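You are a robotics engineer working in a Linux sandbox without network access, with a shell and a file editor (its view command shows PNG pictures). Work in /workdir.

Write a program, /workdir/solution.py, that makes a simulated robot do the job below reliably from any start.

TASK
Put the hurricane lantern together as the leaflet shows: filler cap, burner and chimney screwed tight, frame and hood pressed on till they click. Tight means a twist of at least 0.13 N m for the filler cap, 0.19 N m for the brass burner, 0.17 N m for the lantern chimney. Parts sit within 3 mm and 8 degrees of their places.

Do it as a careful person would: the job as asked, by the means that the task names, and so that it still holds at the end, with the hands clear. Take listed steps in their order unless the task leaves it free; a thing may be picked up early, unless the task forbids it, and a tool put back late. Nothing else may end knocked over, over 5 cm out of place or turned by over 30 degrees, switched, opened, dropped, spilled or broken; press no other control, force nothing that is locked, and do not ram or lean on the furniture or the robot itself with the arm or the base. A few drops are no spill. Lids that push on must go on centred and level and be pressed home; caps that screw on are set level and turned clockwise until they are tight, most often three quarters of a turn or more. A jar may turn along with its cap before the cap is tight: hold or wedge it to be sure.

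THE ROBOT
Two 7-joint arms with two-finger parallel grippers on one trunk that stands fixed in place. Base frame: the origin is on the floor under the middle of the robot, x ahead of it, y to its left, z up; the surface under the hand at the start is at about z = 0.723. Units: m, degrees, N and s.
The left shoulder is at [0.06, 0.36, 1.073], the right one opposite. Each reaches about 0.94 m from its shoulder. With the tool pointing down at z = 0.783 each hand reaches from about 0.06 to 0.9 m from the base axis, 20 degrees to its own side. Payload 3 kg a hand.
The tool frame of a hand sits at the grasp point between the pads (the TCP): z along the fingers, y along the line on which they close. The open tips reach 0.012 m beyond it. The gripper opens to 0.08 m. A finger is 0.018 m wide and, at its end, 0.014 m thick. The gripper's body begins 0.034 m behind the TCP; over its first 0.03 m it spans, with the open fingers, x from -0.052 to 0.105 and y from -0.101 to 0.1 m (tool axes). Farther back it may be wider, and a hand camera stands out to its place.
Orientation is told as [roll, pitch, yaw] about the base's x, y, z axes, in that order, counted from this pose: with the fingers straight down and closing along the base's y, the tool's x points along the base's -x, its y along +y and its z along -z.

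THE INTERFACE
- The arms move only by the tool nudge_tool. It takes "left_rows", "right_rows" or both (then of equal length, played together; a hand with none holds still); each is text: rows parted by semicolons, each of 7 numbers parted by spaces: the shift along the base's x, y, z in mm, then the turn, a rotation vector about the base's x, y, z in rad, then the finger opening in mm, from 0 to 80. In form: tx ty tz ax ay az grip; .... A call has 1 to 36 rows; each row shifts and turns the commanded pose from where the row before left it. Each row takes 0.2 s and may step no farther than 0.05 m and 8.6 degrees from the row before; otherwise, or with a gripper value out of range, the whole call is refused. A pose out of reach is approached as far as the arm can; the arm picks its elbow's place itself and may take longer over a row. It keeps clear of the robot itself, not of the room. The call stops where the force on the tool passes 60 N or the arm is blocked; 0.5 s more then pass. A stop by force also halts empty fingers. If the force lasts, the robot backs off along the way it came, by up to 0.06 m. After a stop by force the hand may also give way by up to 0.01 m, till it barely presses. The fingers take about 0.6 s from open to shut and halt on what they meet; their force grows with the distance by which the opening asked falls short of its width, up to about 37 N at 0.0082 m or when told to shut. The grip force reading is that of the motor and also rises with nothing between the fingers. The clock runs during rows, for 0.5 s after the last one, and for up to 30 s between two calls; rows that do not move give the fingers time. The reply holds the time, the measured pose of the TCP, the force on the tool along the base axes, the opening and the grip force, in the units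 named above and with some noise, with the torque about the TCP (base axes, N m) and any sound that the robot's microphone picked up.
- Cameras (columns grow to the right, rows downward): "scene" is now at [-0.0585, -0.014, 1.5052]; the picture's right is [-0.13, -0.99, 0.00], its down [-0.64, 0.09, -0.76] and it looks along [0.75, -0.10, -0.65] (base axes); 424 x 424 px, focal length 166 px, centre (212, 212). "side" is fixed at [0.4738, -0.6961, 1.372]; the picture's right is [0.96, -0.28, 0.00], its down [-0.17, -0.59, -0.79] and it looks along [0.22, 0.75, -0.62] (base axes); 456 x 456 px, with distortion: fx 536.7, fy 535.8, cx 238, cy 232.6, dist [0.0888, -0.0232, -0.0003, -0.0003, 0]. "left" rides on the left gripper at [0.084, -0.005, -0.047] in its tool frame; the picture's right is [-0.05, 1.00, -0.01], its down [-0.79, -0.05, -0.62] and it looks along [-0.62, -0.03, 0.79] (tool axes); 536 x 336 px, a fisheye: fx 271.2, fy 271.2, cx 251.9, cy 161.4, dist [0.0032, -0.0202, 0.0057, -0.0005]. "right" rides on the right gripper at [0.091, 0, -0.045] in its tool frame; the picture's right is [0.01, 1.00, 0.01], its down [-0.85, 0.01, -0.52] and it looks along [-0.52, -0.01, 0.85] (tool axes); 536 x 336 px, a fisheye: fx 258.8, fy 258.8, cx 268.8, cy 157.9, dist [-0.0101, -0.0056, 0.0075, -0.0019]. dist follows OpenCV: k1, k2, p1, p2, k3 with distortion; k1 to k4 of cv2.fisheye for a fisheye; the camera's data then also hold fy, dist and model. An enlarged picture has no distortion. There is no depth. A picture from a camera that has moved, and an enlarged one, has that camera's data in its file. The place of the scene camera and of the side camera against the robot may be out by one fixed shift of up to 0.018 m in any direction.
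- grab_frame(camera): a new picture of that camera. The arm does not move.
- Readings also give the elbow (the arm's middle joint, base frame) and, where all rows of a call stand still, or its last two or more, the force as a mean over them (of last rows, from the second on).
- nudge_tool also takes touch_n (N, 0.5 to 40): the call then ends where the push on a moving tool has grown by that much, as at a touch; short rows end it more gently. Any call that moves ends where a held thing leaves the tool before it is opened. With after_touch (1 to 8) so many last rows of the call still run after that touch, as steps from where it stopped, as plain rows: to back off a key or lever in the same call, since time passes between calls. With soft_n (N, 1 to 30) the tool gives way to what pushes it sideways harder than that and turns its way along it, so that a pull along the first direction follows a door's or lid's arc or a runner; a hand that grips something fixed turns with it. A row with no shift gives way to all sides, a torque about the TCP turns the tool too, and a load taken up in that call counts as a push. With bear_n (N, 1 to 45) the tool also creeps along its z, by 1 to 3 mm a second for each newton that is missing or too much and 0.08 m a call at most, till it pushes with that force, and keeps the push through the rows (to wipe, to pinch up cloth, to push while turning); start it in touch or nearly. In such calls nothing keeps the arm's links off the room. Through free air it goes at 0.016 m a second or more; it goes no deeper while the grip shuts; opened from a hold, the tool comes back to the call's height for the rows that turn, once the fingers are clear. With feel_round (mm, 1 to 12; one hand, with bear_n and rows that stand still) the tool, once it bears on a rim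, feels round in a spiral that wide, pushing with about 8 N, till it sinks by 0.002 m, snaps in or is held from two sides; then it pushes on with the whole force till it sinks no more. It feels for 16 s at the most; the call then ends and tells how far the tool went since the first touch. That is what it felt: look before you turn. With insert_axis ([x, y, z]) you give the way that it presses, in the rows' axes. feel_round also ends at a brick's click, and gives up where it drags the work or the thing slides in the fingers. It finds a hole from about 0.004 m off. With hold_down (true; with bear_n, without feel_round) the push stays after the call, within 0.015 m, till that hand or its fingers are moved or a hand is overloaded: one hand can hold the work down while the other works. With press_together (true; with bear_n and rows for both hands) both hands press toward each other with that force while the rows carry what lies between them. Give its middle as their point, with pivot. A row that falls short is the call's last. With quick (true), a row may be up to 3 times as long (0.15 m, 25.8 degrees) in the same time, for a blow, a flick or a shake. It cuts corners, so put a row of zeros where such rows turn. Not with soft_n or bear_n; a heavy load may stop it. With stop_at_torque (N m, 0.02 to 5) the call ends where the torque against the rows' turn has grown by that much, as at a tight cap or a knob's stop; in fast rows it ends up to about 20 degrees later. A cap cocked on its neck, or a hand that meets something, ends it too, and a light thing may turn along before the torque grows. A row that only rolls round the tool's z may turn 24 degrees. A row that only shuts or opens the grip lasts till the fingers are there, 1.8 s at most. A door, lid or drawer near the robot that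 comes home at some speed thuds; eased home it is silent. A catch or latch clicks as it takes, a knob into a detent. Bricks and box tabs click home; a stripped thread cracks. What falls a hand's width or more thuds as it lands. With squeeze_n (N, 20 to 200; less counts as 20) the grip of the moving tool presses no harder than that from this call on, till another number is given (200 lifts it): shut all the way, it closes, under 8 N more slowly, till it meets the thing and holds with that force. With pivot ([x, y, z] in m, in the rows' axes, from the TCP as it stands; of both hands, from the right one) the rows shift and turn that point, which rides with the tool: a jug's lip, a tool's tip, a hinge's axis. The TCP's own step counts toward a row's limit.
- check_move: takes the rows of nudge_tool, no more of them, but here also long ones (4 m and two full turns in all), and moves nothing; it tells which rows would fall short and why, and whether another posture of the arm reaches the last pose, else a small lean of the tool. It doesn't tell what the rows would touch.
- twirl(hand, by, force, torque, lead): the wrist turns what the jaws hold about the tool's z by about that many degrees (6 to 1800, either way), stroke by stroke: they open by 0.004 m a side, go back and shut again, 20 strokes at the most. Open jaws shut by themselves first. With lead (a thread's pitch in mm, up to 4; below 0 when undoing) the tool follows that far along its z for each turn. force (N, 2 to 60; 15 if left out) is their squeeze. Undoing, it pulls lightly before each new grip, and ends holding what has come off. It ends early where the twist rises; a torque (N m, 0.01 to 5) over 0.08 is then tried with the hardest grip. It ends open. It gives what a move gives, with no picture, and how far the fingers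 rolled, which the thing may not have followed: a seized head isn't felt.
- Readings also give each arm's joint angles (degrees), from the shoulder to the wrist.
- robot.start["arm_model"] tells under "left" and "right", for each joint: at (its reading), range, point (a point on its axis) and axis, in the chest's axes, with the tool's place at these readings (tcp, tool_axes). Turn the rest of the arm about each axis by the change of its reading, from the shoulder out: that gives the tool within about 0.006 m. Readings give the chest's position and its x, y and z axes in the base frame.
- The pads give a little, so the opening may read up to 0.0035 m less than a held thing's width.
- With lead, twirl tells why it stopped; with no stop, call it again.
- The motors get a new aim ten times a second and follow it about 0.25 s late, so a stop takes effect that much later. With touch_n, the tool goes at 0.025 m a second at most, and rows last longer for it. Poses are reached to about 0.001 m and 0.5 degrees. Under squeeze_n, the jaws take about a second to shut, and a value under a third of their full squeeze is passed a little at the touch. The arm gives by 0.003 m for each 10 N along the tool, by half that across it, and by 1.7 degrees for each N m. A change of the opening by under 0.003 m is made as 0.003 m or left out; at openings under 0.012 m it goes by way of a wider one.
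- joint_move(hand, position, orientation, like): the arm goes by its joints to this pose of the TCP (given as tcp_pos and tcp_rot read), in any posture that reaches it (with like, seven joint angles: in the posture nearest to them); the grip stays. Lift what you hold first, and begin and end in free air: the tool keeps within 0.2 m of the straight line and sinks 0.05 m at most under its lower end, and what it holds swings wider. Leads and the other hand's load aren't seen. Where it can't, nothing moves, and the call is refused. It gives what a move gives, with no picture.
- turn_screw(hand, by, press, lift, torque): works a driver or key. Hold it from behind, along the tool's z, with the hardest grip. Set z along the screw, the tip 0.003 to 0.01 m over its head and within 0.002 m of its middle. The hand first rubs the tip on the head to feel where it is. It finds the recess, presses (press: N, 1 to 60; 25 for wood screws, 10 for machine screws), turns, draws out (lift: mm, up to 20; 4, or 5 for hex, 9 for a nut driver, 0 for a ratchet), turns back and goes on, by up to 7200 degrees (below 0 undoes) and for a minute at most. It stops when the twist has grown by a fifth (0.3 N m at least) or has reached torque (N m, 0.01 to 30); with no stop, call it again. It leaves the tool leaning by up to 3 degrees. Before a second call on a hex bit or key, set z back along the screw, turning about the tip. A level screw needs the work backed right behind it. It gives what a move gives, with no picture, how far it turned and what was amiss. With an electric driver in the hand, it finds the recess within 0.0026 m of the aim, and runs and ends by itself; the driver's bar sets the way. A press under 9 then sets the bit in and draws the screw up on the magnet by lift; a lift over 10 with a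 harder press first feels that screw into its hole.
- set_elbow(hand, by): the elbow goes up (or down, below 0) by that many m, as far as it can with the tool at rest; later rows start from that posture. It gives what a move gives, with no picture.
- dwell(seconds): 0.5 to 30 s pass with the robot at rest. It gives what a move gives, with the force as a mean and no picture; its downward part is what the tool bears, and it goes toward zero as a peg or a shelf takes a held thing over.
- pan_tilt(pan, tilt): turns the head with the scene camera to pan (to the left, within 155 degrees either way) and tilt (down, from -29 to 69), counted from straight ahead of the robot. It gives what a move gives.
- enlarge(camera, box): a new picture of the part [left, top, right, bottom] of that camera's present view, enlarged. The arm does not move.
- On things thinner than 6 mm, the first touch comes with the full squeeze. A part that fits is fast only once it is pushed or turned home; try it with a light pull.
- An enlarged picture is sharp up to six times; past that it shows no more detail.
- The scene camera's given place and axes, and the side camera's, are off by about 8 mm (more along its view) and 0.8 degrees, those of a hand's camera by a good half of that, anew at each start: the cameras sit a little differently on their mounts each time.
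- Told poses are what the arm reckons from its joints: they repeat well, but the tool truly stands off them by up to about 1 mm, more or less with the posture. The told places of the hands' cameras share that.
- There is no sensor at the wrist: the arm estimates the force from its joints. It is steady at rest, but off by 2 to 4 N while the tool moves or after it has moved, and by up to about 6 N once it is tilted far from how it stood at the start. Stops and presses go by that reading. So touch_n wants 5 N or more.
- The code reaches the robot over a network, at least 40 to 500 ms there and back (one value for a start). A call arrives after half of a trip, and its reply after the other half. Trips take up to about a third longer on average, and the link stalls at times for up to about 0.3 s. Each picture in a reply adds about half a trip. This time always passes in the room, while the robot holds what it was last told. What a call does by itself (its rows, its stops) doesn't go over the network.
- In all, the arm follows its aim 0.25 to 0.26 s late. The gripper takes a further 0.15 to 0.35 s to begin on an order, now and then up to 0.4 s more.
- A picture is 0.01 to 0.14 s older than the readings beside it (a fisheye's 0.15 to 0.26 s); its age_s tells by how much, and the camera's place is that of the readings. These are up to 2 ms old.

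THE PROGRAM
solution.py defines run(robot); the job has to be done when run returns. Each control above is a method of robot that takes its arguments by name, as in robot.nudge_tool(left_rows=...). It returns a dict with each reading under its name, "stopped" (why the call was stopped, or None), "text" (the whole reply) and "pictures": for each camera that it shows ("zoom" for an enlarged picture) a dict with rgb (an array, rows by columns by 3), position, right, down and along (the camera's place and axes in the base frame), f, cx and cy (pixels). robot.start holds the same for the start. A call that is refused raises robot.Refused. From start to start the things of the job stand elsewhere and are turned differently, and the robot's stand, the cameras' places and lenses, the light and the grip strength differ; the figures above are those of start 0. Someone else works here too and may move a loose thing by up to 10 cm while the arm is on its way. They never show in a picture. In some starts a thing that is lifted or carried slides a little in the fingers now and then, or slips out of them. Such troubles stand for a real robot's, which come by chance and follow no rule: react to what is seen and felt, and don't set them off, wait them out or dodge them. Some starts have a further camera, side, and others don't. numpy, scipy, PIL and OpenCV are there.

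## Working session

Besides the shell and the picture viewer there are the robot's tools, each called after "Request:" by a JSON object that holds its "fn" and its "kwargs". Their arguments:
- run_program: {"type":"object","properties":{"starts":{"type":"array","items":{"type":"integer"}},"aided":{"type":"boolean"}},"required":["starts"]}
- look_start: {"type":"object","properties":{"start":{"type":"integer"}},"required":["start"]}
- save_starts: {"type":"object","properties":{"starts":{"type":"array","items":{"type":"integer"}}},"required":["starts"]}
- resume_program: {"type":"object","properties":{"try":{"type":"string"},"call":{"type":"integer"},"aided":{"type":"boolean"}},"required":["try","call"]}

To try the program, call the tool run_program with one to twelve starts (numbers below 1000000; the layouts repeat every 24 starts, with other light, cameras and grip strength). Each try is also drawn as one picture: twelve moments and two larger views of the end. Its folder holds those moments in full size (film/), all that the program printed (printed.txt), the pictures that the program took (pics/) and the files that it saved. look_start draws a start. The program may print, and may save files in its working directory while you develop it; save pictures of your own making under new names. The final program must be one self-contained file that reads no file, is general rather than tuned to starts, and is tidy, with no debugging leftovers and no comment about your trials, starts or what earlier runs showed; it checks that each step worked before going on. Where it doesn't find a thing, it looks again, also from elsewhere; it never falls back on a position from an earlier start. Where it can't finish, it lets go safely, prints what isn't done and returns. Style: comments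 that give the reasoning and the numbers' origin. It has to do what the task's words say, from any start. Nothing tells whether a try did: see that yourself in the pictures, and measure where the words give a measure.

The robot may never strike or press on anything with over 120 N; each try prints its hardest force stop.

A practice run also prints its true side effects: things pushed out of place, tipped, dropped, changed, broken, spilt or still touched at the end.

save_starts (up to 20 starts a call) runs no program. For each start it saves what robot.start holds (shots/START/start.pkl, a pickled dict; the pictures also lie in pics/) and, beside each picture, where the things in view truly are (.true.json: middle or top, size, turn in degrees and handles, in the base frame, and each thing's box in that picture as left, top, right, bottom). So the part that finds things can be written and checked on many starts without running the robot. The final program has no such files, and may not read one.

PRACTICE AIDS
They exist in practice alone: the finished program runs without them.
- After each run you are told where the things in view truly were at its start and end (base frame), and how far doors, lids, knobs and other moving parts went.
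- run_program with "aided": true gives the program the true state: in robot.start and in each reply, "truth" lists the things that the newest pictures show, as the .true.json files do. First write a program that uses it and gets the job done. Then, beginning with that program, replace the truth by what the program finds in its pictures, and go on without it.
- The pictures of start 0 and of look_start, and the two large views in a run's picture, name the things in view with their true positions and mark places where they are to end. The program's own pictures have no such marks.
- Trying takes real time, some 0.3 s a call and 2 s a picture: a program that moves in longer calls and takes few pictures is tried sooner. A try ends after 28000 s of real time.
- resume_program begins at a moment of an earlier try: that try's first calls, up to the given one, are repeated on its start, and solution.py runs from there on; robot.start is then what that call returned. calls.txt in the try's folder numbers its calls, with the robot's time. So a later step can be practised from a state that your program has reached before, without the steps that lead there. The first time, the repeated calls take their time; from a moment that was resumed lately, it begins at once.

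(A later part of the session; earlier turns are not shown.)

```bash
cd /workdir && cat src/a_geometry.py src/b_shapes.py src/c_parts.py
```

```text
import itertools

import cv2
import numpy as np
from scipy import ndimage
from scipy.spatial.transform import Rotation

# --------------------------------------------------------------------------------------
# Geometry. Lengths are in mm and angles in degrees, except where the robot is called.
# --------------------------------------------------------------------------------------

X, Y, Z = np.eye(3)
DOWN = np.diag([-1.0, 1.0, -1.0])  # the tool's axes at roll = pitch = yaw = 0


def unit(v):
    return v / (np.linalg.norm(v, axis=-1, keepdims=True) + 1e-12)


def rot(vector):
    return Rotation.from_rotvec(vector).as_matrix()


def rotvec(matrix):
    return Rotation.from_matrix(matrix).as_rotvec()


def about(axis, angle):
    return rot(np.asarray(axis, float) * np.radians(angle))


def angle_between(a, b):
    return float(np.degrees(np.arctan2(np.linalg.norm(np.cross(a, b)), np.dot(a, b))))


def swing(a, b):
    """The smallest rotation that takes direction a to direction b."""
    axis = np.cross(a, b)
    if np.linalg.norm(axis) < 1e-9:
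        axis = np.cross(a, X if abs(unit(a)[0]) < 0.9 else Y)
    return about(unit(axis), angle_between(a, b))


def heading(v):
    return float(np.degrees(np.arctan2(v[1], v[0])))


def wrap(angle):
    return (angle + 180.0) % 360.0 - 180.0


def tool_axes(yaw, lean=0.0):
    """Fingers down, then leaned about their closing line away from the hand's camera."""
    return about(Z, yaw) @ about(Y, -lean) @ DOWN


class Pose:
    """A rigid placement: origin p, axes in the columns of R."""

    def __init__(self, p=(0, 0, 0), R=np.eye(3)):
        self.p = np.array(p, float)
        self.R = np.array(R, float)

    def __matmul__(self, other):
        return Pose(self.p + self.R @ other.p, self.R @ other.R)

    def __call__(self, points):
        return np.asarray(points) @ self.R.T + self.p

    def local(self, points):
        return (np.asarray(points) - self.p) @ self.R

    def inverse(self):
        return Pose(-self.p @ self.R, self.R.T)

    def moved(self, shift):
        return Pose(self.p + shift, self.R)

    def turned(self, R, centre):
        return Pose(centre + R @ (self.p - centre), R @ self.R)

    def toward(self, other, share):
        return Pose(self.p + share * (other.p - self.p),
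                    rot(share * rotvec(other.R @ self.R.T)) @ self.R)

    def gap(self, other):
        """Distance and angle to another pose."""
        return (float(np.linalg.norm(other.p - self.p)),
                float(np.degrees(np.linalg.norm(rotvec(other.R @ self.R.T)))))

    @property
    def axis(self):
        return self.R[:, 2]

    @property
    def tilt(self):
        return angle_between(self.axis, Z)
# --------------------------------------------------------------------------------------
# Shapes. Every part is a set of turned bodies, so its outline and its creases can be
# worked out for any point of view.
# --------------------------------------------------------------------------------------

class Lathe:
    """A body of revolution. The profile (radius, height, is a visible crease) runs
    anticlockwise round the material."""

    def __init__(self, colour, profile, pose=Pose()):
        self.colour, self.pose = colour, pose
        self.profile = np.array(profile, float)
        self.r, self.z = self.profile[:, 0], self.profile[:, 1]
        self.crease = self.profile[:, 2] > 0
        self.dr, self.dz = np.diff(self.r), np.diff(self.z)
        self.length = np.hypot(self.dr, self.dz)
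        self.nr, self.nz = self.dz / self.length, -self.dr / self.length
        self.offset = self.nr * self.r[:-1] + self.nz * self.z[:-1]

    def placed(self, pose):
        return Lathe(self.colour, self.profile, pose @ self.pose)

    def edges(self, eye, spacing):
        """Points and tangents of the outline and of the creases that face the eye."""
        e = self.pose.local(eye)
        rho, phi = np.hypot(e[0], e[1]) + 1e-9, np.arctan2(e[1], e[0])
        bias = self.nz * e[2] - self.offset
        last = len(self.length) - 1

        counts = np.rint(2 * np.pi * self.r / spacing).astype(int)
        ring = np.repeat(np.arange(len(counts)), counts)
        turn = 2 * np.pi * (np.arange(len(ring)) - (np.cumsum(counts) - counts)[ring]) / counts[ring]
        before, after = np.maximum(ring - 1, 0), np.minimum(ring, last)
        seen_before = (self.nr[before] * rho * np.cos(turn) + bias[before] > 0) & (ring > 0)
        seen_after = (self.nr[after] * rho * np.cos(turn) + bias[after] > 0) & (ring <= last)
        convex = self.dr[before] * self.dz[after] - self.dz[before] * self.dr[after] > 0
        keep = np.where(self.crease[ring], seen_before | seen_after, convex & (seen_before != seen_after))
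        ring, turn = ring[keep], turn[keep] + phi
        points = [np.c_[self.r[ring] * np.cos(turn), self.r[ring] * np.sin(turn), self.z[ring]]]
        tangents = [np.c_[-np.sin(turn), np.cos(turn), 0 * turn]]

        grazed = np.abs(bias) < np.abs(self.nr) * rho
        counts = np.rint(self.length / spacing).astype(int) * grazed
        side = np.repeat(np.arange(len(counts)), counts)
        along = (np.arange(len(side)) - (np.cumsum(counts) - counts)[side] + 0.5) / counts[side]
        r, z = self.r[side] + along * self.dr[side], self.z[side] + along * self.dz[side]
        for sign in (-1, 1):
            turn = phi + sign * np.arccos(-bias[side] / (self.nr[side] * rho))
            points.append(np.c_[r * np.cos(turn), r * np.sin(turn), z])
            tangents.append(unit(np.c_[self.dr[side] * np.cos(turn), self.dr[side] * np.sin(turn), self.dz[side]]))
        return self.pose(np.vstack(points)), np.vstack(tangents) @ self.pose.R.T

    def hides(self, points, eye):
        """Which points have this body between them and the eye (rays against cones)."""
        p = self.pose.local(points)
        d = unit(self.pose.local(eye) - p)
        px, py, pz, dx, dy, dz = (v[:, None] for v in (*p.T, *d.T))
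        k, w = self.nr ** 2, self.offset - self.nz * pz
        a = k * (dx * dx + dy * dy) - (self.nz * dz) ** 2 + 1e-12
        b = k * (px * dx + py * dy) + w * self.nz * dz
        root = np.sqrt(np.maximum(b * b - a * (k * (px * px + py * py) - w * w), 0))
        hidden = np.zeros(len(p), bool)
        for t in ((-b - root) / a, (-b + root) / a):
            r, z = np.hypot(px + t * dx, py + t * dy) - self.r[:-1], pz + t * dz - self.z[:-1]
            along = (r * self.dr + z * self.dz) / self.length ** 2
            on_face = (np.abs(r * self.nr + z * self.nz) < 0.01) & (along >= 0) & (along <= 1)
            hidden |= (on_face & (t > 0.5)).any(1)
        return hidden

    def surface(self, spacing):
        """Evenly spread points of the surface, and their normals."""
        points, normals = [], []
        for j, length in enumerate(self.length):
            count = int(np.ceil(length / spacing))
            for along in (np.arange(count) + 0.5) / count:
                r, z = self.r[j] + along * self.dr[j], self.z[j] + along * self.dz[j]
                turn = np.linspace(0, 2 * np.pi, max(4, int(2 * np.pi * r / spacing)), endpoint=False)
                out = np.c_[np.cos(turn), np.sin(turn), 0 * turn]
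                points.append(r * out + z * Z)
                normals.append(self.nr[j] * out + self.nz[j] * Z)
        return self.pose(np.vstack(points)), np.vstack(normals) @ self.pose.R.T


def tube(colour, radius, path):
    """A bent tube as a chain of cylinders."""
    path = np.array(path, float)
    return [Lathe(colour, [(radius, 0, 0), (radius, np.linalg.norm(b - a), 0)], Pose(a, swing(Z, b - a)))
            for a, b in zip(path, path[1:])]


class Shape:
    """A rigid thing. Its origin is the middle of its foot, with z up along its axis."""

    def __init__(self, bodies, is_round=True):
        self.bodies, self.is_round = bodies, is_round
        self.cloud = np.vstack([body.surface(3.0)[0] for body in bodies])
        self.height = max(body.pose(body.z[:, None] * Z)[:, 2].max() for body in bodies)
        self.middle = self.height / 2 * Z
        self.radius = float(np.hypot(self.cloud[:, 0], self.cloud[:, 1]).max())
        self.extent = float(np.linalg.norm(self.cloud - self.middle, axis=1).max())

    def unhidden(self, points, eye):
        seen = np.ones(len(points), bool)
        for body in self.bodies:
            if body.colour != "glass":
                seen[seen] = ~body.hides(points[seen], eye)
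        return seen

    def edges(self, eye, spacing):
        points, tangents = map(np.vstack, zip(*(body.edges(eye, spacing) for body in self.bodies)))
        seen = self.unhidden(points, eye)
        return points[seen], tangents[seen]
# --------------------------------------------------------------------------------------
# The lantern's parts, measured in close-ups of a lantern whose tank is 118 mm across.
# All parts of one lantern share one scale, which is measured on the tank.
# --------------------------------------------------------------------------------------

SOCKET_X = 48.9  # the frame's two sockets lie on the tank's x axis,
FILLER_Y = -41.2  # the filler neck on its y axis


def hoop(height):
    turns = np.radians(np.arange(-90, 316, 45))
    return Lathe("steel", [(37.8 + 1.5 * np.cos(a), height + 1.5 * np.sin(a), 0) for a in turns])


def frame_leg(side):
    path = [(SOCKET_X, 14.5), (SOCKET_X, 23.1), (55.5, 38.2), (55.5, 84.1), (45.0, 103.0), (30.0, 103.4)]
    pin = Lathe("blue", [(0, 0, 0), (3.5, 0, 1), (4.3, 1.2, 0), (4.3, 14.5, 0)], Pose(side * SOCKET_X * X))
    return [pin] + tube("blue", 4.7, [(side * x, 0, z) for x, z in path])


SHAPES = {
    "tank": Shape([
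        Lathe("blue", [(0, 0, 0), (59.6, 0, 1), (59.6, 2, 0), (57.4, 6, 0), (57.4, 28.9, 0), (58.9, 29.7, 1),
                       (57.0, 31.9, 1), (0, 31.9, 0)]),
        Lathe("brass", [(9.7, 31.9, 1), (9.7, 43.9, 1), (6.7, 43.9, 1), (6.7, 31.9, 0)]),
        Lathe("brass", [(6.3, 31.9, 1), (6.3, 39.5, 0), (5.5, 40.7, 0), (4.6, 40.7, 1), (0, 40.7, 0)],
              Pose(FILLER_Y * Y)),
        *(Lathe("blue", [(7.7, 31.9, 1), (7.7, 45.8, 1), (4.9, 45.6, 1), (4.9, 31.9, 0)], Pose(side * SOCKET_X * X))
          for side in (1, -1))], is_round=False),
    "cap": Shape([Lathe("brass", [(0, 0, 0), (10.9, 0, 1), (11.0, 11.9, 0), (9.8, 14.5, 1), (0, 14.5, 0)])]),
    "burner": Shape([Lathe("brass", [(0, 0, 0), (16.5, 0, 1), (16.4, 17.8, 1), (7.4, 18.3, 1), (7.4, 30.0, 1),
                                     (4.3, 29.7, 1), (4.3, 15, 0)])]),
    "wick": Shape([
        Lathe("steel", [(0, 0, 0), (3.0, 0, 0), (3.7, 2, 0), (3.7, 35.2, 0)]),
        Lathe("brass", [(3.7, 35.2, 0), (6.4, 35.2, 1), (6.4, 45.9, 1), (3.4, 45.9, 1)]),
        Lathe("dark", [(3.4, 45.9, 0), (3.4, 50.0, 0), (2.3, 51.6, 0), (0, 51.6, 0)])]),
    "cone": Shape([Lathe("steel", [(0, 0, 0), (23.9, 0, 1), (23.9, 24.6, 1), (19.7, 24.6, 1), (19.7, 31.8, 0),
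                                   (17.7, 40.8, 0), (11.0, 48.6, 1), (8.5, 48.6, 1)]),
                   Lathe("dark", [(8.5, 48.6, 0), (0, 48.6, 0)])]),
    "plate": Shape([Lathe("blue", [(20.3, 0, 1), (41.5, 0, 1), (41.5, 8.2, 1), (39.6, 8.2, 1), (39.6, 2.4, 1),
                                   (25.1, 2.4, 1), (25.1, 8.2, 1), (23.1, 8.2, 1), (23.1, 2.4, 1), (20.3, 2.4, 1),
                                   (20.3, 0, 0)])]),
    "globe": Shape([Lathe("glass", [(26.1, 0, 1), (28.5, 0, 1), (28.5, 5.9, 0), (32.7, 15.4, 0), (34.7, 28.0, 0),
                                    (33.0, 40.8, 0), (24.6, 65.1, 0), (24.6, 72.5, 1), (22.2, 72.5, 1),
                                    (22.2, 65.1, 0), (30.6, 40.8, 0), (32.3, 28.0, 0), (30.3, 15.4, 0),
                                    (26.1, 5.9, 0), (26.1, 0, 0)])]),
    "guard": Shape([hoop(1.5), hoop(47.6)]),
    "frame": Shape([
        Lathe("blue", [(26.0, 95.6, 1), (29.3, 95.6, 1), (29.3, 108.8, 1), (18.1, 108.8, 0)]),
        Lathe("brass", [(18.1, 108.8, 1), (18.1, 116.3, 1), (15.0, 116.3, 1), (15.0, 103.8, 0)]),
        *frame_leg(1), *frame_leg(-1)], is_round=False),
    "chimney": Shape([Lathe("blue", [(0, 0, 0), (23.3, 0, 1), (23.3, 21.9, 0), (22.2, 24.6, 1), (6.6, 24.7, 1)]),
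                      Lathe("steel", [(6.6, 24.7, 0), (6.6, 30.6, 0), (5.6, 32.2, 1), (0, 32.2, 0)])]),
    "hood": Shape([Lathe("blue", [(0, 0, 0), (27.7, 0, 1), (27.7, 3.8, 1), (10.1, 14.3, 0), (4.7, 14.3, 1)]),
                   Lathe("brass", [(4.7, 14.3, 0), (4.7, 21.0, 0), (9.5, 21.0, 1), (9.5, 26.7, 0), (7.4, 28.7, 0),
                                   (0, 28.7, 0)])]),
}
```

```bash
cd /workdir && cat src/d_vision.py
```

```text
# --------------------------------------------------------------------------------------
# Pictures, and the fit of a shape to the edges in them.
# --------------------------------------------------------------------------------------

class Mount:
    """How a camera truly sits, against its told place: shift (mm) and turn (mrad)."""

    def __init__(self):
        self.error = np.zeros(6)

    def correct(self, told):
        return told @ Pose(self.error[:3], rot(self.error[3:] / 1000))


class View:
    """An enlarged picture, which is a plain pinhole view."""

    def __init__(self, picture, mount, boxes=()):
        self.rgb, self.mount, self.boxes = picture["rgb"], mount, boxes
        self.told = camera_pose(picture)
        self.f = picture["f"]
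        self.centre = np.array([picture["cx"], picture["cy"]]) - 0.5
        # In the logarithm an edge is as strong in the hand's shadow as in the light.
        level = cv2.GaussianBlur(np.log(self.rgb.astype(np.float32) + 25), (0, 0), 1.0)
        self.slope_x = cv2.Sobel(level, -1, 1, 0, scale=1 / 8)
        self.slope_y = cv2.Sobel(level, -1, 0, 1, scale=1 / 8)
        self.grain = max(0.002, float(np.median(np.sqrt((self.slope_x ** 2 + self.slope_y ** 2).sum(2)))))

    @property
    def camera(self):
        return self.mount.correct(self.told)

    def project(self, points):
        q = self.camera.local(points)
        return self.centre + self.f * q[..., :2] / np.maximum(q[..., 2:], 1.0)

    def shows(self, points):
        """Which points are inside the picture and not behind a hand."""
        uv = self.project(points)
        seen = ((uv > 3) & (uv < np.array(self.rgb.shape[1::-1]) - 4)).all(-1)
        eye = self.camera.p
        for box in self.boxes:
            seen[seen] = ~box.hides(points[seen], eye)
        return seen

    def edges_across(self, uv, normals, reach):
        """Offsets (px) and strengths (0 to 1) of the edges that cross each normal squarely."""
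        steps = np.arange(-reach - 1, reach + 2, dtype=np.float32)
        at = (uv[:, None] + steps[:, None] * normals[:, None]).astype(np.float32)
        sx = cv2.remap(self.slope_x, at, None, cv2.INTER_LINEAR)
        sy = cv2.remap(self.slope_y, at, None, cv2.INTER_LINEAR)
        nx, ny = normals.astype(np.float32).T[:, :, None, None]
        across = np.sqrt(((sx * nx + sy * ny) ** 2).sum(2))
        whole = (sx ** 2 + sy ** 2).sum(2)[:, 1:-1] + 1e-12
        low, mid, high = across[:, :-2], across[:, 1:-1], across[:, 2:]
        peak = (mid >= low) & (mid > high)
        offsets = steps[1:-1] + peak * 0.5 * (high - low) / np.maximum(2 * mid - low - high, 1e-9)
        clear = mid ** 2 / (mid ** 2 + (2.5 * self.grain) ** 2)
        bold = 0.6 + 0.4 * mid / (mid + 0.05)
        return offsets, peak * clear * bold * (mid ** 2 / whole) ** 4


def camera_pose(picture):
    axes = np.c_[picture["right"], picture["down"], picture["along"]]
    return Pose(1000 * np.asarray(picture["position"]), rot(rotvec(axes)))


class Match:
    """The edge points of a shape in one view, with the picture's edges near each."""

    def __init__(self, view, shape, pose, scale, reach):
        self.view = view
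        points, tangents = shape.edges(pose.local(view.camera.p) / scale, max(0.7, shape.extent / 35))
        world = pose(scale * points)
        uv = view.project(world)
        run = view.project(world + tangents @ pose.R.T) - uv
        self.zoom = view.f / max(view.camera.local(pose(scale * shape.middle))[2], 30.0)  # px per mm
        keep = view.shows(world) & (np.linalg.norm(run, axis=1) > 0.2 * self.zoom)
        self.share = keep.mean() if len(keep) else 0.0
        self.points, self.uv = points[keep], uv[keep]
        self.normals = unit(run[keep, ::-1] * [1, -1])
        if keep.any():
            self.offsets, self.strengths = view.edges_across(self.uv, self.normals, int(reach * self.zoom) + 3)

    def misses(self, pose, scale, blur):
        """For each point: how far off its likely edge it is (px), and how sure that edge is."""
        now = ((self.view.project(pose(scale * self.points)) - self.uv) * self.normals).sum(1)
        miss = now[:, None] - self.offsets
        weight = self.strengths * np.exp(-0.5 * (miss / max(blur * self.zoom, 0.8)) ** 2)
        total = weight.sum(1) + 1e-9
        return (weight * miss).sum(1) / total, total / (total + 0.15), weight.max(1)


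class Fit:
    """A shape's pose, with the share of its edges that the pictures bear out."""

    def __init__(self, pose, scale, support, in_view):
        self.pose, self.scale, self.support, self.in_view = pose, scale, support, in_view


def fit(shape, views, pose, scale, blurs=(2.0, 1.2, 0.7, 0.4, 0.25), shift=10.0, tilt=10.0,
        scale_spread=1e-5, mount=None, anchors=()):
    """Pulls the shape's edges onto those of the pictures, ever more choosily (blurs, in mm).
    shift, tilt and scale_spread tell how far the first guess may be off. With a mount, that
    camera's seat is solved for too, helped by anchors: (view, shape, known pose)."""
    guess, first_scale = pose, scale
    # The mount's spreads are the stated ones for a hand camera: 4 to 5 mm and 0.45 degrees.
    spread = np.r_[np.ones(3) * shift, np.radians([tilt, tilt, 1e-3 if shape.is_round else 20.0]),
                   scale_spread, np.array([3, 3, 5, 8, 8, 8]) * (1.0 if mount else 1e-4)]
    for blur in blurs:
        matches = [Match(view, shape, pose, scale, 2.5 * blur) for view in views]
        in_view = max(match.share for match in matches)
        matches = [match for match in matches if len(match.points)]
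        if not matches:
            return Fit(pose, scale, 0.0, 0.0)
        fixed = [(Match(*anchor, 1.0, 2.5 * blur), anchor[2], 1.0) for anchor in anchors]
        for _ in range(5):
            middle = pose(scale * shape.middle)
            drift = np.r_[middle - guess(first_scale * shape.middle), rotvec(guess.R.T @ pose.R),
                          scale - first_scale, mount.error if mount else np.zeros(6)]
            normal, right = np.diag(spread ** -2.0), -drift / spread ** 2
            for match, place, size in [(match, pose, scale) for match in matches] + fixed:
                view, camera = match.view, match.view.camera
                miss, weight, _ = match.misses(place, size, blur)
                arm = match.points - shape.middle
                q = camera.local(place(size * match.points))
                by_q = view.f / q[:, 2:] * np.c_[match.normals, -(match.normals * q[:, :2]).sum(1) / q[:, 2]]
                by_world = by_q @ camera.R.T * (place is pose)
                by_own = by_world @ pose.R
                by_mount = np.c_[-by_q, np.cross(by_q, q) / 1000] * (view.mount is mount)
                slopes = np.c_[by_world, scale * np.cross(arm, by_own), (arm * by_own).sum(1), by_mount]
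                # Neighbouring points err together, so each counts as good to 2 blurs + 0.5 mm only.
                weight = weight / ((2 * blur + 0.5) * match.zoom) ** 2
                normal += slopes.T @ (slopes * weight[:, None])
                right -= slopes.T @ (weight * miss)
            step = 1.5 * np.linalg.solve(normal, right)  # soft matches understate the miss
            scale += step[6]
            R = pose.R @ rot(step[3:6])
            pose = Pose(middle + step[:3] - R @ (scale * shape.middle), R)
            if mount:
                mount.error = mount.error + step[7:]
    support = np.concatenate([match.misses(pose, scale, max(blur, 0.4))[2] for match in matches]).mean()
    return Fit(pose, scale, float(support), float(in_view))
```

```bash
cd /workdir && cat src/e_arms.py
```

```text
# --------------------------------------------------------------------------------------
# The arms: their reach, their bulk, their moves and their cameras.
# --------------------------------------------------------------------------------------

class Trouble(Exception):
    """A step did not go as planned."""


class Box:
    def __init__(self, pose, low, high):
        self.pose, self.low, self.high = pose, np.minimum(low, high), np.maximum(low, high)

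    def hides(self, points, eye, margin=1.5):
        p = self.pose.local(points)
        ray = self.pose.local(eye) - p + 1e-9
        a, b = (self.low - margin - p) / ray, (self.high + margin - p) / ray
        return np.maximum(np.minimum(a, b).max(-1), 0) < np.minimum(np.maximum(a, b).min(-1), 1)


# Corners in tool axes, from the data sheet and from pictures that one hand took of the other.
# A finger's y counts from its pad's face.
FINGER = [((-9, 0, -8), (9, 14.5, 12)), ((-10, 5, -17), (10, 21, -8)), ((-10.5, 7, -36), (10.5, 26, -17))]
PALM = [((-21, -102, -105), (21, 102, -34)), ((-53, -18, -90), (0, 18, -45)),
        ((-46, -46, -270), (46, 46, -100)), ((-75, 0, -155), (0, 75, -105))]
CAMERA = [((72, -22, -92), (116, 22, -47)), ((20, -8, -105), (80, 8, -65))]
FULL_STRETCH = 717.0  # shoulder to wrist; the links add up to 719


def finger_corners(opening):
    return [[(x, side * (y + opening / 2), z) for x, y, z in corners] for corners in FINGER for side in (1, -1)]


class FingerOutline:
    """The straight edges of the fingers that their own hand's camera sees, measured in its pictures."""
    extent, middle = 25.0, np.zeros(3)
    LINES = np.array([
        [(8.8, 9.7, -4.9), (8.8, 9.6, 10.35)], [(8.8, 1.5, 10.35), (8.8, 14.5, 10.35)],
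        [(8.8, 8.7, -4.9), (-8.8, 8.7, -5.1)], [(-8.8, 1.5, -5.1), (-8.8, 8.7, -5.1)],
        [(8.8, 1.5, -4.9), (8.8, 8.7, -4.9)], [(-8.8, 7.8, -5.1), (-10, 16.9, -21)],
        [(8.8, 14.5, 10.35), (8.8, 14.7, -4.9)], [(8.8, 15.8, -4.9), (10.4, 26.75, -24)]])

    def __init__(self, opening):
        lines = self.LINES + opening / 2 * Y
        self.lines = np.vstack([lines, lines * [1, -1, 1]])

    def edges(self, eye, spacing):
        first, run = self.lines[:, :1], np.diff(self.lines, axis=1)
        points = first + np.linspace(0.08, 0.92, 12)[:, None] * run
        return points.reshape(-1, 3), unit(run[:, 0]).repeat(12, 0)


class Link:
    """The line to the robot, with its newest readings."""

    def __init__(self, robot):
        self.robot, self.readings = robot, robot.start

    def call(self, name, **arguments):
        try:
            reply = getattr(self.robot, name)(**arguments)
        except self.robot.Refused as refusal:
            raise Trouble(f"{name} was refused: {refusal}")
        if "left_tcp_pos" in reply:
            self.readings = reply
        return reply


class Arm:
    def __init__(self, link, name):
        self.link, self.name = link, name
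        self.side = 1 if name == "left" else -1
        self.opening = 80.0
        start = link.robot.start
        chest = Pose(1000 * np.array(start["chest position"]), np.array(start["chest axes"]).T)
        model = start["arm_model"][name]
        self.zero = np.radians(model["at"])
        self.low, self.high = np.radians(model["range"]).T
        self.pivots = chest(1000 * np.array(model["point"]))
        self.axes = unit(np.array(model["axis"])) @ chest.R.T
        self.zero_tool = chest @ Pose(1000 * np.array(model["tcp"]), np.array(model["tool_axes"]).T)
        self.shoulder = self.pivots[0]
        picture = start["pictures"][name]
        self.lens = picture["f"], np.array([picture["cx"], picture["cy"]]), picture["rgb"].shape[1::-1]
        self.camera_seat = self.pose.inverse() @ camera_pose(picture)
        self.mount = Mount()
        self.aim = self.pose  # rows count from the commanded pose, not from the measured one

    # ---- readings

    def read(self, what):
        return np.array(self.link.readings[f"{self.name}_{what}"], float)

    @property
    def pose(self):
        turn = Rotation.from_euler("xyz", self.read("tcp_rot"), degrees=True).as_matrix()
        return Pose(1000 * self.read("tcp_pos"), turn @ DOWN)

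    @property
    def width(self):
        return 1000 * float(self.read("gripper_width"))

    def bearing(self, point):
        return heading(point - self.shoulder)

    # ---- reach

    def chain(self, joints):
        """Tool pose and joint axes for many postures at once."""
        R, p = np.eye(3)[None].repeat(len(joints), 0), np.zeros((len(joints), 3))
        axes, pivots = [], []
        for axis, pivot, turn in zip(self.axes, self.pivots, (joints - self.zero).T):
            axes.append(R @ axis)
            pivots.append(R @ pivot + p)
            R = R @ rot(turn[:, None] * axis)
            p = pivots[-1] - R @ pivot
        return R @ self.zero_tool.p + p, R @ self.zero_tool.R, np.stack(axes, 1), np.stack(pivots, 1)

    def solve(self, poses):
        """Postures for tool poses, and the slack of each: how many mm the arm could still stretch,
        less if a joint is near its stop (1 mm a degree). Below 0 the pose is out of reach."""
        p, R = np.array([pose.p for pose in poses]), np.array([pose.R for pose in poses])
        usual = np.radians([0, 35, 0, 95, 0, 50, 0])  # elbow up, hand down over the table
        joints = usual[None].repeat(len(p), 0)
        joints[:, 0] = np.arctan2(*(p - self.shoulder)[:, 1::-1].T) * self.axes[0, 2]
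        _, now, axes, _ = self.chain(joints)
        own = now.transpose(0, 2, 1) @ R
        roll = np.arctan2(own[:, 1, 0] - own[:, 0, 1], own[:, 0, 0] + own[:, 1, 1])
        middle = (self.low[6] + self.high[6]) / 2
        roll *= np.sign((axes[:, 6] * now[:, :, 2]).sum(1))
        joints[:, 6] = middle + np.radians(wrap(np.degrees(roll - middle)))
        for _ in range(25):
            at, now, axes, pivots = self.chain(joints)
            miss = np.c_[(p - at) / 300, rotvec(R @ now.transpose(0, 2, 1))]
            slopes = np.concatenate([np.cross(axes, at[:, None] - pivots) / 300, axes], 2)
            normal = slopes.transpose(0, 2, 1) @ slopes + 0.002 * np.eye(6)
            step = (slopes @ np.linalg.solve(normal, miss[..., None]))[..., 0]
            joints = joints + step / np.maximum(1, np.abs(step).max(1, keepdims=True) / 0.4)
            joints[:, 3] = np.maximum(joints[:, 3], np.radians(30))  # the arm is straight at 27
        stretch = FULL_STRETCH - np.linalg.norm(pivots[:, 4] + p - at - self.shoulder, axis=1)
        stops = np.degrees(np.minimum(joints - self.low, self.high - joints).min(1)) - 4
        slack = np.minimum(stretch, stops)
        return joints, np.where(np.linalg.norm(miss, axis=1) < 0.01, slack, np.minimum(slack, -1))

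    def slack(self, poses):
        return self.solve(poses)[1] if len(poses) else np.zeros(0)

    # ---- moves

    def rows(self, poses, step, turn):
        rows, last = [], self.aim
        for pose in poses:
            distance, angle = last.gap(pose)
            count = max(1, int(np.ceil(max(distance / step, angle / turn))))
            rows += [np.r_[pose.p - last.p, rotvec(pose.R @ last.R.T)] / count] * count
            last = pose
        return rows

    def text(self, rows):
        return ";".join(" ".join(f"{value:.5f}" for value in (*row, self.opening)) for row in rows)

    def play(self, rows, **options):
        for first in range(0, len(rows), 36):
            batch = rows[first:first + 36]
            reply = self.link.call("nudge_tool", **{f"{self.name}_rows": self.text(batch)}, **options)
            if reply["stopped"] or "bear_n" in options or "soft_n" in options:
                self.aim = self.pose
                break
            for row in batch:
                self.aim = Pose(self.aim.p + row[:3], rot(row[3:]) @ self.aim.R)
        return reply

    def move(self, *poses, step=35.0, turn=8.0, rest=0, **options):
        return self.play(self.rows(poses, step, turn) + [np.zeros(6)] * rest, **options)

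    def jaws(self, opening, **options):
        self.opening = float(np.clip(opening, 0, 80))
        return self.play([np.zeros(6)], **options)

    def twirl(self, **arguments):
        reply = self.link.call("twirl", hand=self.name, **arguments)
        self.aim, self.opening = self.pose, self.width
        return reply

    # ---- pictures

    def look(self, point, radius, others=()):
        """An enlarged picture of the ball round a point, or None if that is out of the camera's view."""
        q = self.mount.correct(self.pose @ self.camera_seat).local(point)
        off_axis = np.arctan2(np.hypot(q[0], q[1]), q[2])
        f, centre, (width, height) = self.lens
        u, v = centre + f * off_axis * unit(q[:2])
        if not (0 < u < width and 0 < v < height):
            return None
        half = np.clip(f * np.arctan(radius / np.linalg.norm(q)), width / 12, height / 2)
        half = min(half, u, width - u)
        tall = min(half, v, height - v)  # the picture comes square, so a flat box keeps the middle
        box = [int(u - half), int(v - tall), int(u + half), int(v + tall)]
        picture = self.link.call("enlarge", camera=self.name, box=box)["pictures"]["zoom"]
        boxes = [Box(arm.pose, *corners) for arm in (self, *others) for corners in finger_corners(arm.width) + PALM]
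        return View(picture, self.mount, boxes)
```

```bash
cd /workdir && cat dev/dbg.py dev/p0.py dev/p8.py dev/lib.py build.sh dev/res.sh dev/lg.sh
```

```text
import pickle, time, re
np.set_printoptions(precision=2,suppress=True,linewidth=200)
NAMES={'tank':'lantern tank','cap':'filler cap','burner':'brass burner','wick':'wick holder','cone':'burner cone','plate':'globe plate','globe':'glass globe','guard':'wire guard','frame':'lantern frame','chimney':'lantern chimney','hood':'lantern hood'}
TRUTH={}; LOG=open('log.txt','w'); NCALL=[0]; SHOTS=[]
def log(*a): print(*a,file=LOG,flush=True)
def tpose(n):
    t=TRUTH[NAMES[n]]; return Pose(np.r_[t['centre'][:2],t['foot_top_z'][0]]*1000,about(Z,t['yaw']))
def tstr(*ns): return ' | '.join(f"{n} {[round(v*1000) for v in t['centre']]} yaw {t['yaw']} tilt {t['tilt']} z {[round(v*1000) for v in t['foot_top_z']]}" for n in ns for t in [TRUTH.get(NAMES[n])] if t)
_call=Link.call
def _dcall(self,name,**k):
    if not TRUTH: TRUTH.update({t['name']:t for t in self.robot.start.get('truth',[])})
    NCALL[0]+=1
    r=_call(self,name,**k)
    TRUTH.update({t['name']:t for t in r.get('truth',[])})
    if name not in('enlarge','grab_frame'):
        extra=[l for l in r['text'].split('\n') if not re.match(r'(t:|stops so far|left_|right_|chest|head pan|left joints|right joints)',l)]
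        hs=[k['hand']] if 'hand' in k else [h for h in('left','right') if h+'_rows' in k]
        o={a:b for a,b in k.items() if not a.endswith('rows') and a!='hand'}
        s=' '.join(f"{h[0]} {np.array(r[h+'_tcp_pos'])*1000} {np.array(r[h+'_tcp_rot'])} F{np.array(r[h+'_wrist_force'])} M{np.array(r[h+'_wrist_torque'])} w{1000*r[h+'_gripper_width']:.1f} g{r[h+'_gripper_force']}" for h in hs if h+'_tcp_pos' in r)
        log(f"  #{NCALL[0]} {name[:5]} t{r.get('t')}",o or '',re.sub(r'\s+',' ',s),extra or '')
    return r
Link.call=_dcall
def overlay(view,items,name):
    im=(255*(view.rgb/255)**.75).astype('uint8').copy()
    for (shape,pose,scale),col in zip(items,[(255,0,0),(0,255,0),(255,255,0)]):
        P,_=shape.edges(pose.local(view.camera.p)/scale,max(1,shape.extent/20)); W=pose(P*scale); W=W[view.shows(W)]
        for u,v in view.project(W): cv2.circle(im,(int(round(u*8)),int(round(v*8))),6,col,-1,cv2.LINE_AA,3)
    cv2.imwrite(f'o_{NCALL[0]:03d}_{name}.jpg',im[::-1,::-1,::-1])
_look=Arm.look; KEEP=[False]; TAG=['']
_vinit=View.__init__
def _dvinit(self,picture,mount,boxes=()):
    _vinit(self,picture,mount,boxes); self.picture=picture
View.__init__=_dvinit
def _dlook(self,point,radius,*a,**k):
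    v=_look(self,point,radius,*a,**k)
    if v is not None and KEEP[0]:
        z=dict(v.picture); z['png']=cv2.imencode('.png',z.pop('rgb'))[1]
        z.update(tag=TAG[0],cam=self.name,call=NCALL[0],tool=(self.pose.p,self.pose.R),seat=(self.camera_seat.p,self.camera_seat.R),width=self.width,mount=self.mount.error.copy(),
                 boxes=[(b.pose.p,b.pose.R,b.low,b.high) for b in v.boxes],truth={n:TRUTH.get(m) for n,m in NAMES.items()},point=point)
        with open('shots.pkl','ab') as f: pickle.dump(z,f)
    return v
Arm.look=_dlook
import io,base64,zlib
RESUME=None
def checkpoint(name,state,robot):
    G=globals()
    class P(pickle.Pickler):
        def persistent_id(s,o):
            if o is robot: return 'robot'
            if isinstance(o,type) and G.get(o.__name__) is o: return o.__name__
            if isinstance(o,Shape):
                for k,v in SHAPES.items():
                    if v is o: return 'S:'+k
    with open(f'ck_{name}.pkl','wb') as f: P(f).dump((NCALL[0],TRUTH,state))
    log('CHECKPOINT',name,'call',NCALL[0])
def restore(robot):
    class U(pickle.Unpickler):
        def persistent_load(s,i): return robot if i=='robot' else SHAPES[i[2:]] if i[:2]=='S:' else globals()[i]
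    NCALL[0],t,state=U(io.BytesIO(zlib.decompress(base64.b85decode(RESUME)))).load(); TRUTH.update(t); return state
class S: scale=1.0
st=S()
def viewpose(a,P,yaw,lean,d,off=20):
    R=tool_axes(yaw,lean); ray=R@np.array([-np.sin(np.radians(off)),0,np.cos(np.radians(off))])
    return Pose(P-ray*d-R@a.camera_seat.p,R)
def travel(a,pose,z=900,**k):
    p0=a.aim; z=max(z,min(p0.p[2],pose.p[2]))
    return a.move(Pose([*p0.p[:2],max(z,p0.p[2])],p0.R),Pose([*pose.p[:2],max(z,pose.p[2])],pose.R),pose,**k)
def settle(a,pose):
    for _ in range(2):
        if a.pose.gap(pose)[0]>.35: a.move(Pose(a.aim.p+pose.p-a.pose.p,a.aim.R))
def park(a): a.opening=80; travel(a,Pose([450,400*a.side,1000],tool_axes(0)),z=1000)
def calibrate(a,guess,ss=.03):
    c=guess(SHAPES['tank'].middle); az=a.bearing(c); vs=[]; A=[]
    for lean,d,off,w in [(5,330,25,10),(15,150,30,80)]:
        a.opening=w; a.move(viewpose(a,c,az,lean,d,off),rest=3); vs.append(a.look(c,75))
        v=a.look(a.pose(-8*Z),w/2+38); v.boxes=[]; A.append((v,FingerOutline(a.width),a.pose))
    F=fit(SHAPES['tank'],vs,guess,st.scale,blurs=(5,3,3,2,1.2,.7,.4,.25,.25),tilt=.05,scale_spread=ss,mount=a.mount,anchors=A)
    log('calib',a.name,F.pose.p,heading(F.pose.R[:,0]),F.scale,F.support,a.mount.error,tstr('tank')); st.scale=F.scale
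    return F.pose
def see(a,n,guess,tilt=.05,shift=5,views=(),tag='',shape=None,rad=None):
    sh=shape or SHAPES[n]; TAG[0]=n+tag; v=a.look(guess(sh.middle),rad or sh.extent+8)
    if v is None: log('no view',n); st.sup=0; return guess,None
    F=fit(sh,[*views,v],guess,st.scale,tilt=tilt,shift=shift); overlay(v,[(sh,F.pose,st.scale)],n+tag); st.sup=F.support
    log('see',n,tag,F.pose.p,'d',F.pose.p-guess.p,'axis',np.degrees(F.pose.axis[:2]),'yaw %.1f'%heading(F.pose.R[:,0]),round(F.support,2),tstr(n))
    return F.pose,v
def locate(a,n,guess,tilt=.05,d=200,shape=None,z=900):
    c=guess((shape or SHAPES[n]).middle); az=a.bearing(c)
    travel(a,viewpose(a,c,az-25,10,d,28),z=z,rest=2); P,v=see(a,n,guess,tilt,shape=shape)
    a.move(viewpose(a,c,az+25,10,d,28),rest=2); return see(a,n,P,tilt,views=[v],shape=shape)[0]
def fetch(a,n,grasp,opening,z=900,up=25,**k):
    for _ in range(3):
        a.opening=80; P=locate(a,n,tpose(n),z=z); g=grasp(P); a.opening=opening; travel(a,g.moved(up*Z),z=min(z,a.aim.p[2]),rest=2); see(a,n,P,tag='pre')
        if np.linalg.norm(tpose(n).p-P.p)<5: break
    a.move(g,step=10); settle(a,g); a.jaws(0,**k); return a.pose.inverse()@P
def snap(link,P,name,rad=90):
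    pic=st.side; q=camera_pose(pic).local(P); u,v=np.array([pic['cx'],pic['cy']])+pic['f']*q[:2]/q[2]; h=pic['f']*rad/q[2]
    z=link.call('enlarge',camera='side',box=[int(max(0,u-h)),int(max(0,v-h)),int(min(456,u+h)),int(min(456,v+h))])['pictures']['zoom']
    cv2.imwrite(f'o_{NCALL[0]:03d}_{name}.jpg',z['rgb'][...,::-1])
def begin(robot):
    global st; KEEP[0]=True
    if RESUME: st=restore(robot)
    else:
        st.link=Link(robot); st.L,st.R=Arm(st.link,'left'),Arm(st.link,'right'); st.side={k:v for k,v in robot.start['pictures'].get('side',{}).items() if k!='rgb'}
    return st.link,st.L,st.R
def ck(n): checkpoint(n,st,st.link.robot)
def roll(a,by,n=1,rest=3,pre=0,**k): return a.play([np.zeros(6)]*pre+[np.r_[0,0,0,0,0,np.radians(by/n)]]*n+[np.zeros(6)]*rest,**k)
def peek(a,*ns): a.look(a.pose(10*Z),70); log(tstr(*ns))
def shift(a,d,step=4,rest=2,**k): return a.move(a.aim.moved(d),step=step,rest=rest,**k)
def press(a,force,base,n=4):
    out=unit((a.pose.p-a.shoulder)*[1,1,0])
    for _ in range(n):
        F=a.read('wrist_force')-base; e=force-F[2]
        if abs(e)<2.5 and np.hypot(*F[:2])<2.5: break
        shift(a,-.55*e*(Z+.3*out)+.15*F*[1,1,0])
BASE=np.array([0,.5,-1.3])
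def seat(z,off=np.zeros(3)): return st.T(st.scale*(off+z*Z))
def hover(a,n,foot,R,z=880,up=8):
    g=Pose(foot+up*Z-R@st.held.p,R); travel(a,g,z=z,rest=2)
    P,_=see(a,n,a.pose@st.held,tilt=3,shift=1.,tag='held'); log('held',st.held.p,(a.pose.inverse()@P).p)
    g=g.moved((1-up)*Z); a.move(g,step=6); settle(a,g)
def lower(a,n,by):
    a.move(a.aim.moved(-by*Z),step=1.5,touch_n=6,rest=1)
    log('foot z over tank',st.T.local((a.pose@st.held).p)/st.scale); see(a,n,a.pose@st.held,tilt=3,shift=1.,tag='on')
def run(robot):
    link,L,R=begin(robot); Rt=tool_axes(0,-8)
    def go(a,y): a.move(Pose(np.array([510,y,1120])-Rt@a.camera_seat.p,Rt),rest=2)
    def tiles(a,y):
        TAG[0]='survey%d'%y
        for x,r in ((595,170),(815,160)):
            for dy in (-125,125): a.look(np.array([x,y+dy,727.]),r,others=[R if a is L else L])
    go(L,370); go(R,-230); tiles(L,370); tiles(R,-230); go(R,-30); tiles(R,-30); park(R); go(L,170); tiles(L,170)
    TAG[0]='cal'; calibrate(L,tpose('tank')); park(L); calibrate(R,tpose('tank')); park(R)
    pickle.dump(dict(left=L.mount.error,right=R.mount.error,scale=st.scale,truth=TRUTH),open('meta.pkl','wb'))
import glob,sys,pickle,time
sys.path.insert(0,'/workdir/dev')
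for _f in sorted(glob.glob('/workdir/src/[a-y]_*.py')): exec(compile(open(_f).read(),_f,'exec'))
from mont import mont
np.set_printoptions(precision=2,suppress=True,linewidth=170)
def overlay(view,shape,pose,scale,col=(255,0,0),im=None,k=1,sp=None):
    if im is None: im=cv2.resize((255*(view.rgb/255)**.75).astype('uint8'),None,fx=k,fy=k,interpolation=cv2.INTER_CUBIC)
    P,_=shape.edges(pose.local(view.camera.p)/scale,sp or max(.8,shape.extent/25)); W=pose(P*scale); W=W[view.shows(W)]
    for u,v in (view.project(W)+.5)*k-.5: cv2.circle(im,(int(round(u*8)),int(round(v*8))),6,col,-1,cv2.LINE_AA,3)
    return im
def load(run):
    out=[]
    with open(sorted(glob.glob(f'/workdir/runs/{run}*'))[-1]+'/shots.pkl','rb') as f:
        while True:
            try: out.append(pickle.load(f))
            except EOFError: return out
def mkview(s,mount=None):
    if mount is None: mount=Mount(); mount.error=s['mount'].copy()
    v=View(dict(s,rgb=cv2.imdecode(s['png'],1)),mount,[Box(Pose(p,R),a,b) for p,R,a,b in s['boxes']]); v.s=s; return v
#!/bin/bash
cd /workdir; (for f in src/[a-y]_*.py "$@"; do cat $f; echo; echo; done) > solution.py; python3 -m py_compile solution.py
#!/bin/bash
# res.sh RUN NAME : append checkpoint to solution.py
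cd /workdir; d=$(ls -d runs/$1* | tail -1)
python3 -c "
import base64,zlib
print('RESUME=%r'%base64.b85encode(zlib.compress(open('$d/ck_$2.pkl','rb').read())))" >> solution.py
echo $d; grep "CHECKPOINT $2 " $d/log.txt; wc -c solution.py
#!/bin/bash
cd /workdir; d=$(ls -d runs/$1* | tail -1); echo $d; date
sed -e "s/; the commanded pose now lies on the row's line, as far along as the tool got//; s/the force on the tool changed by as much as was asked/TOUCH/; s/  */ /g; s/'//g" $d/log.txt
```

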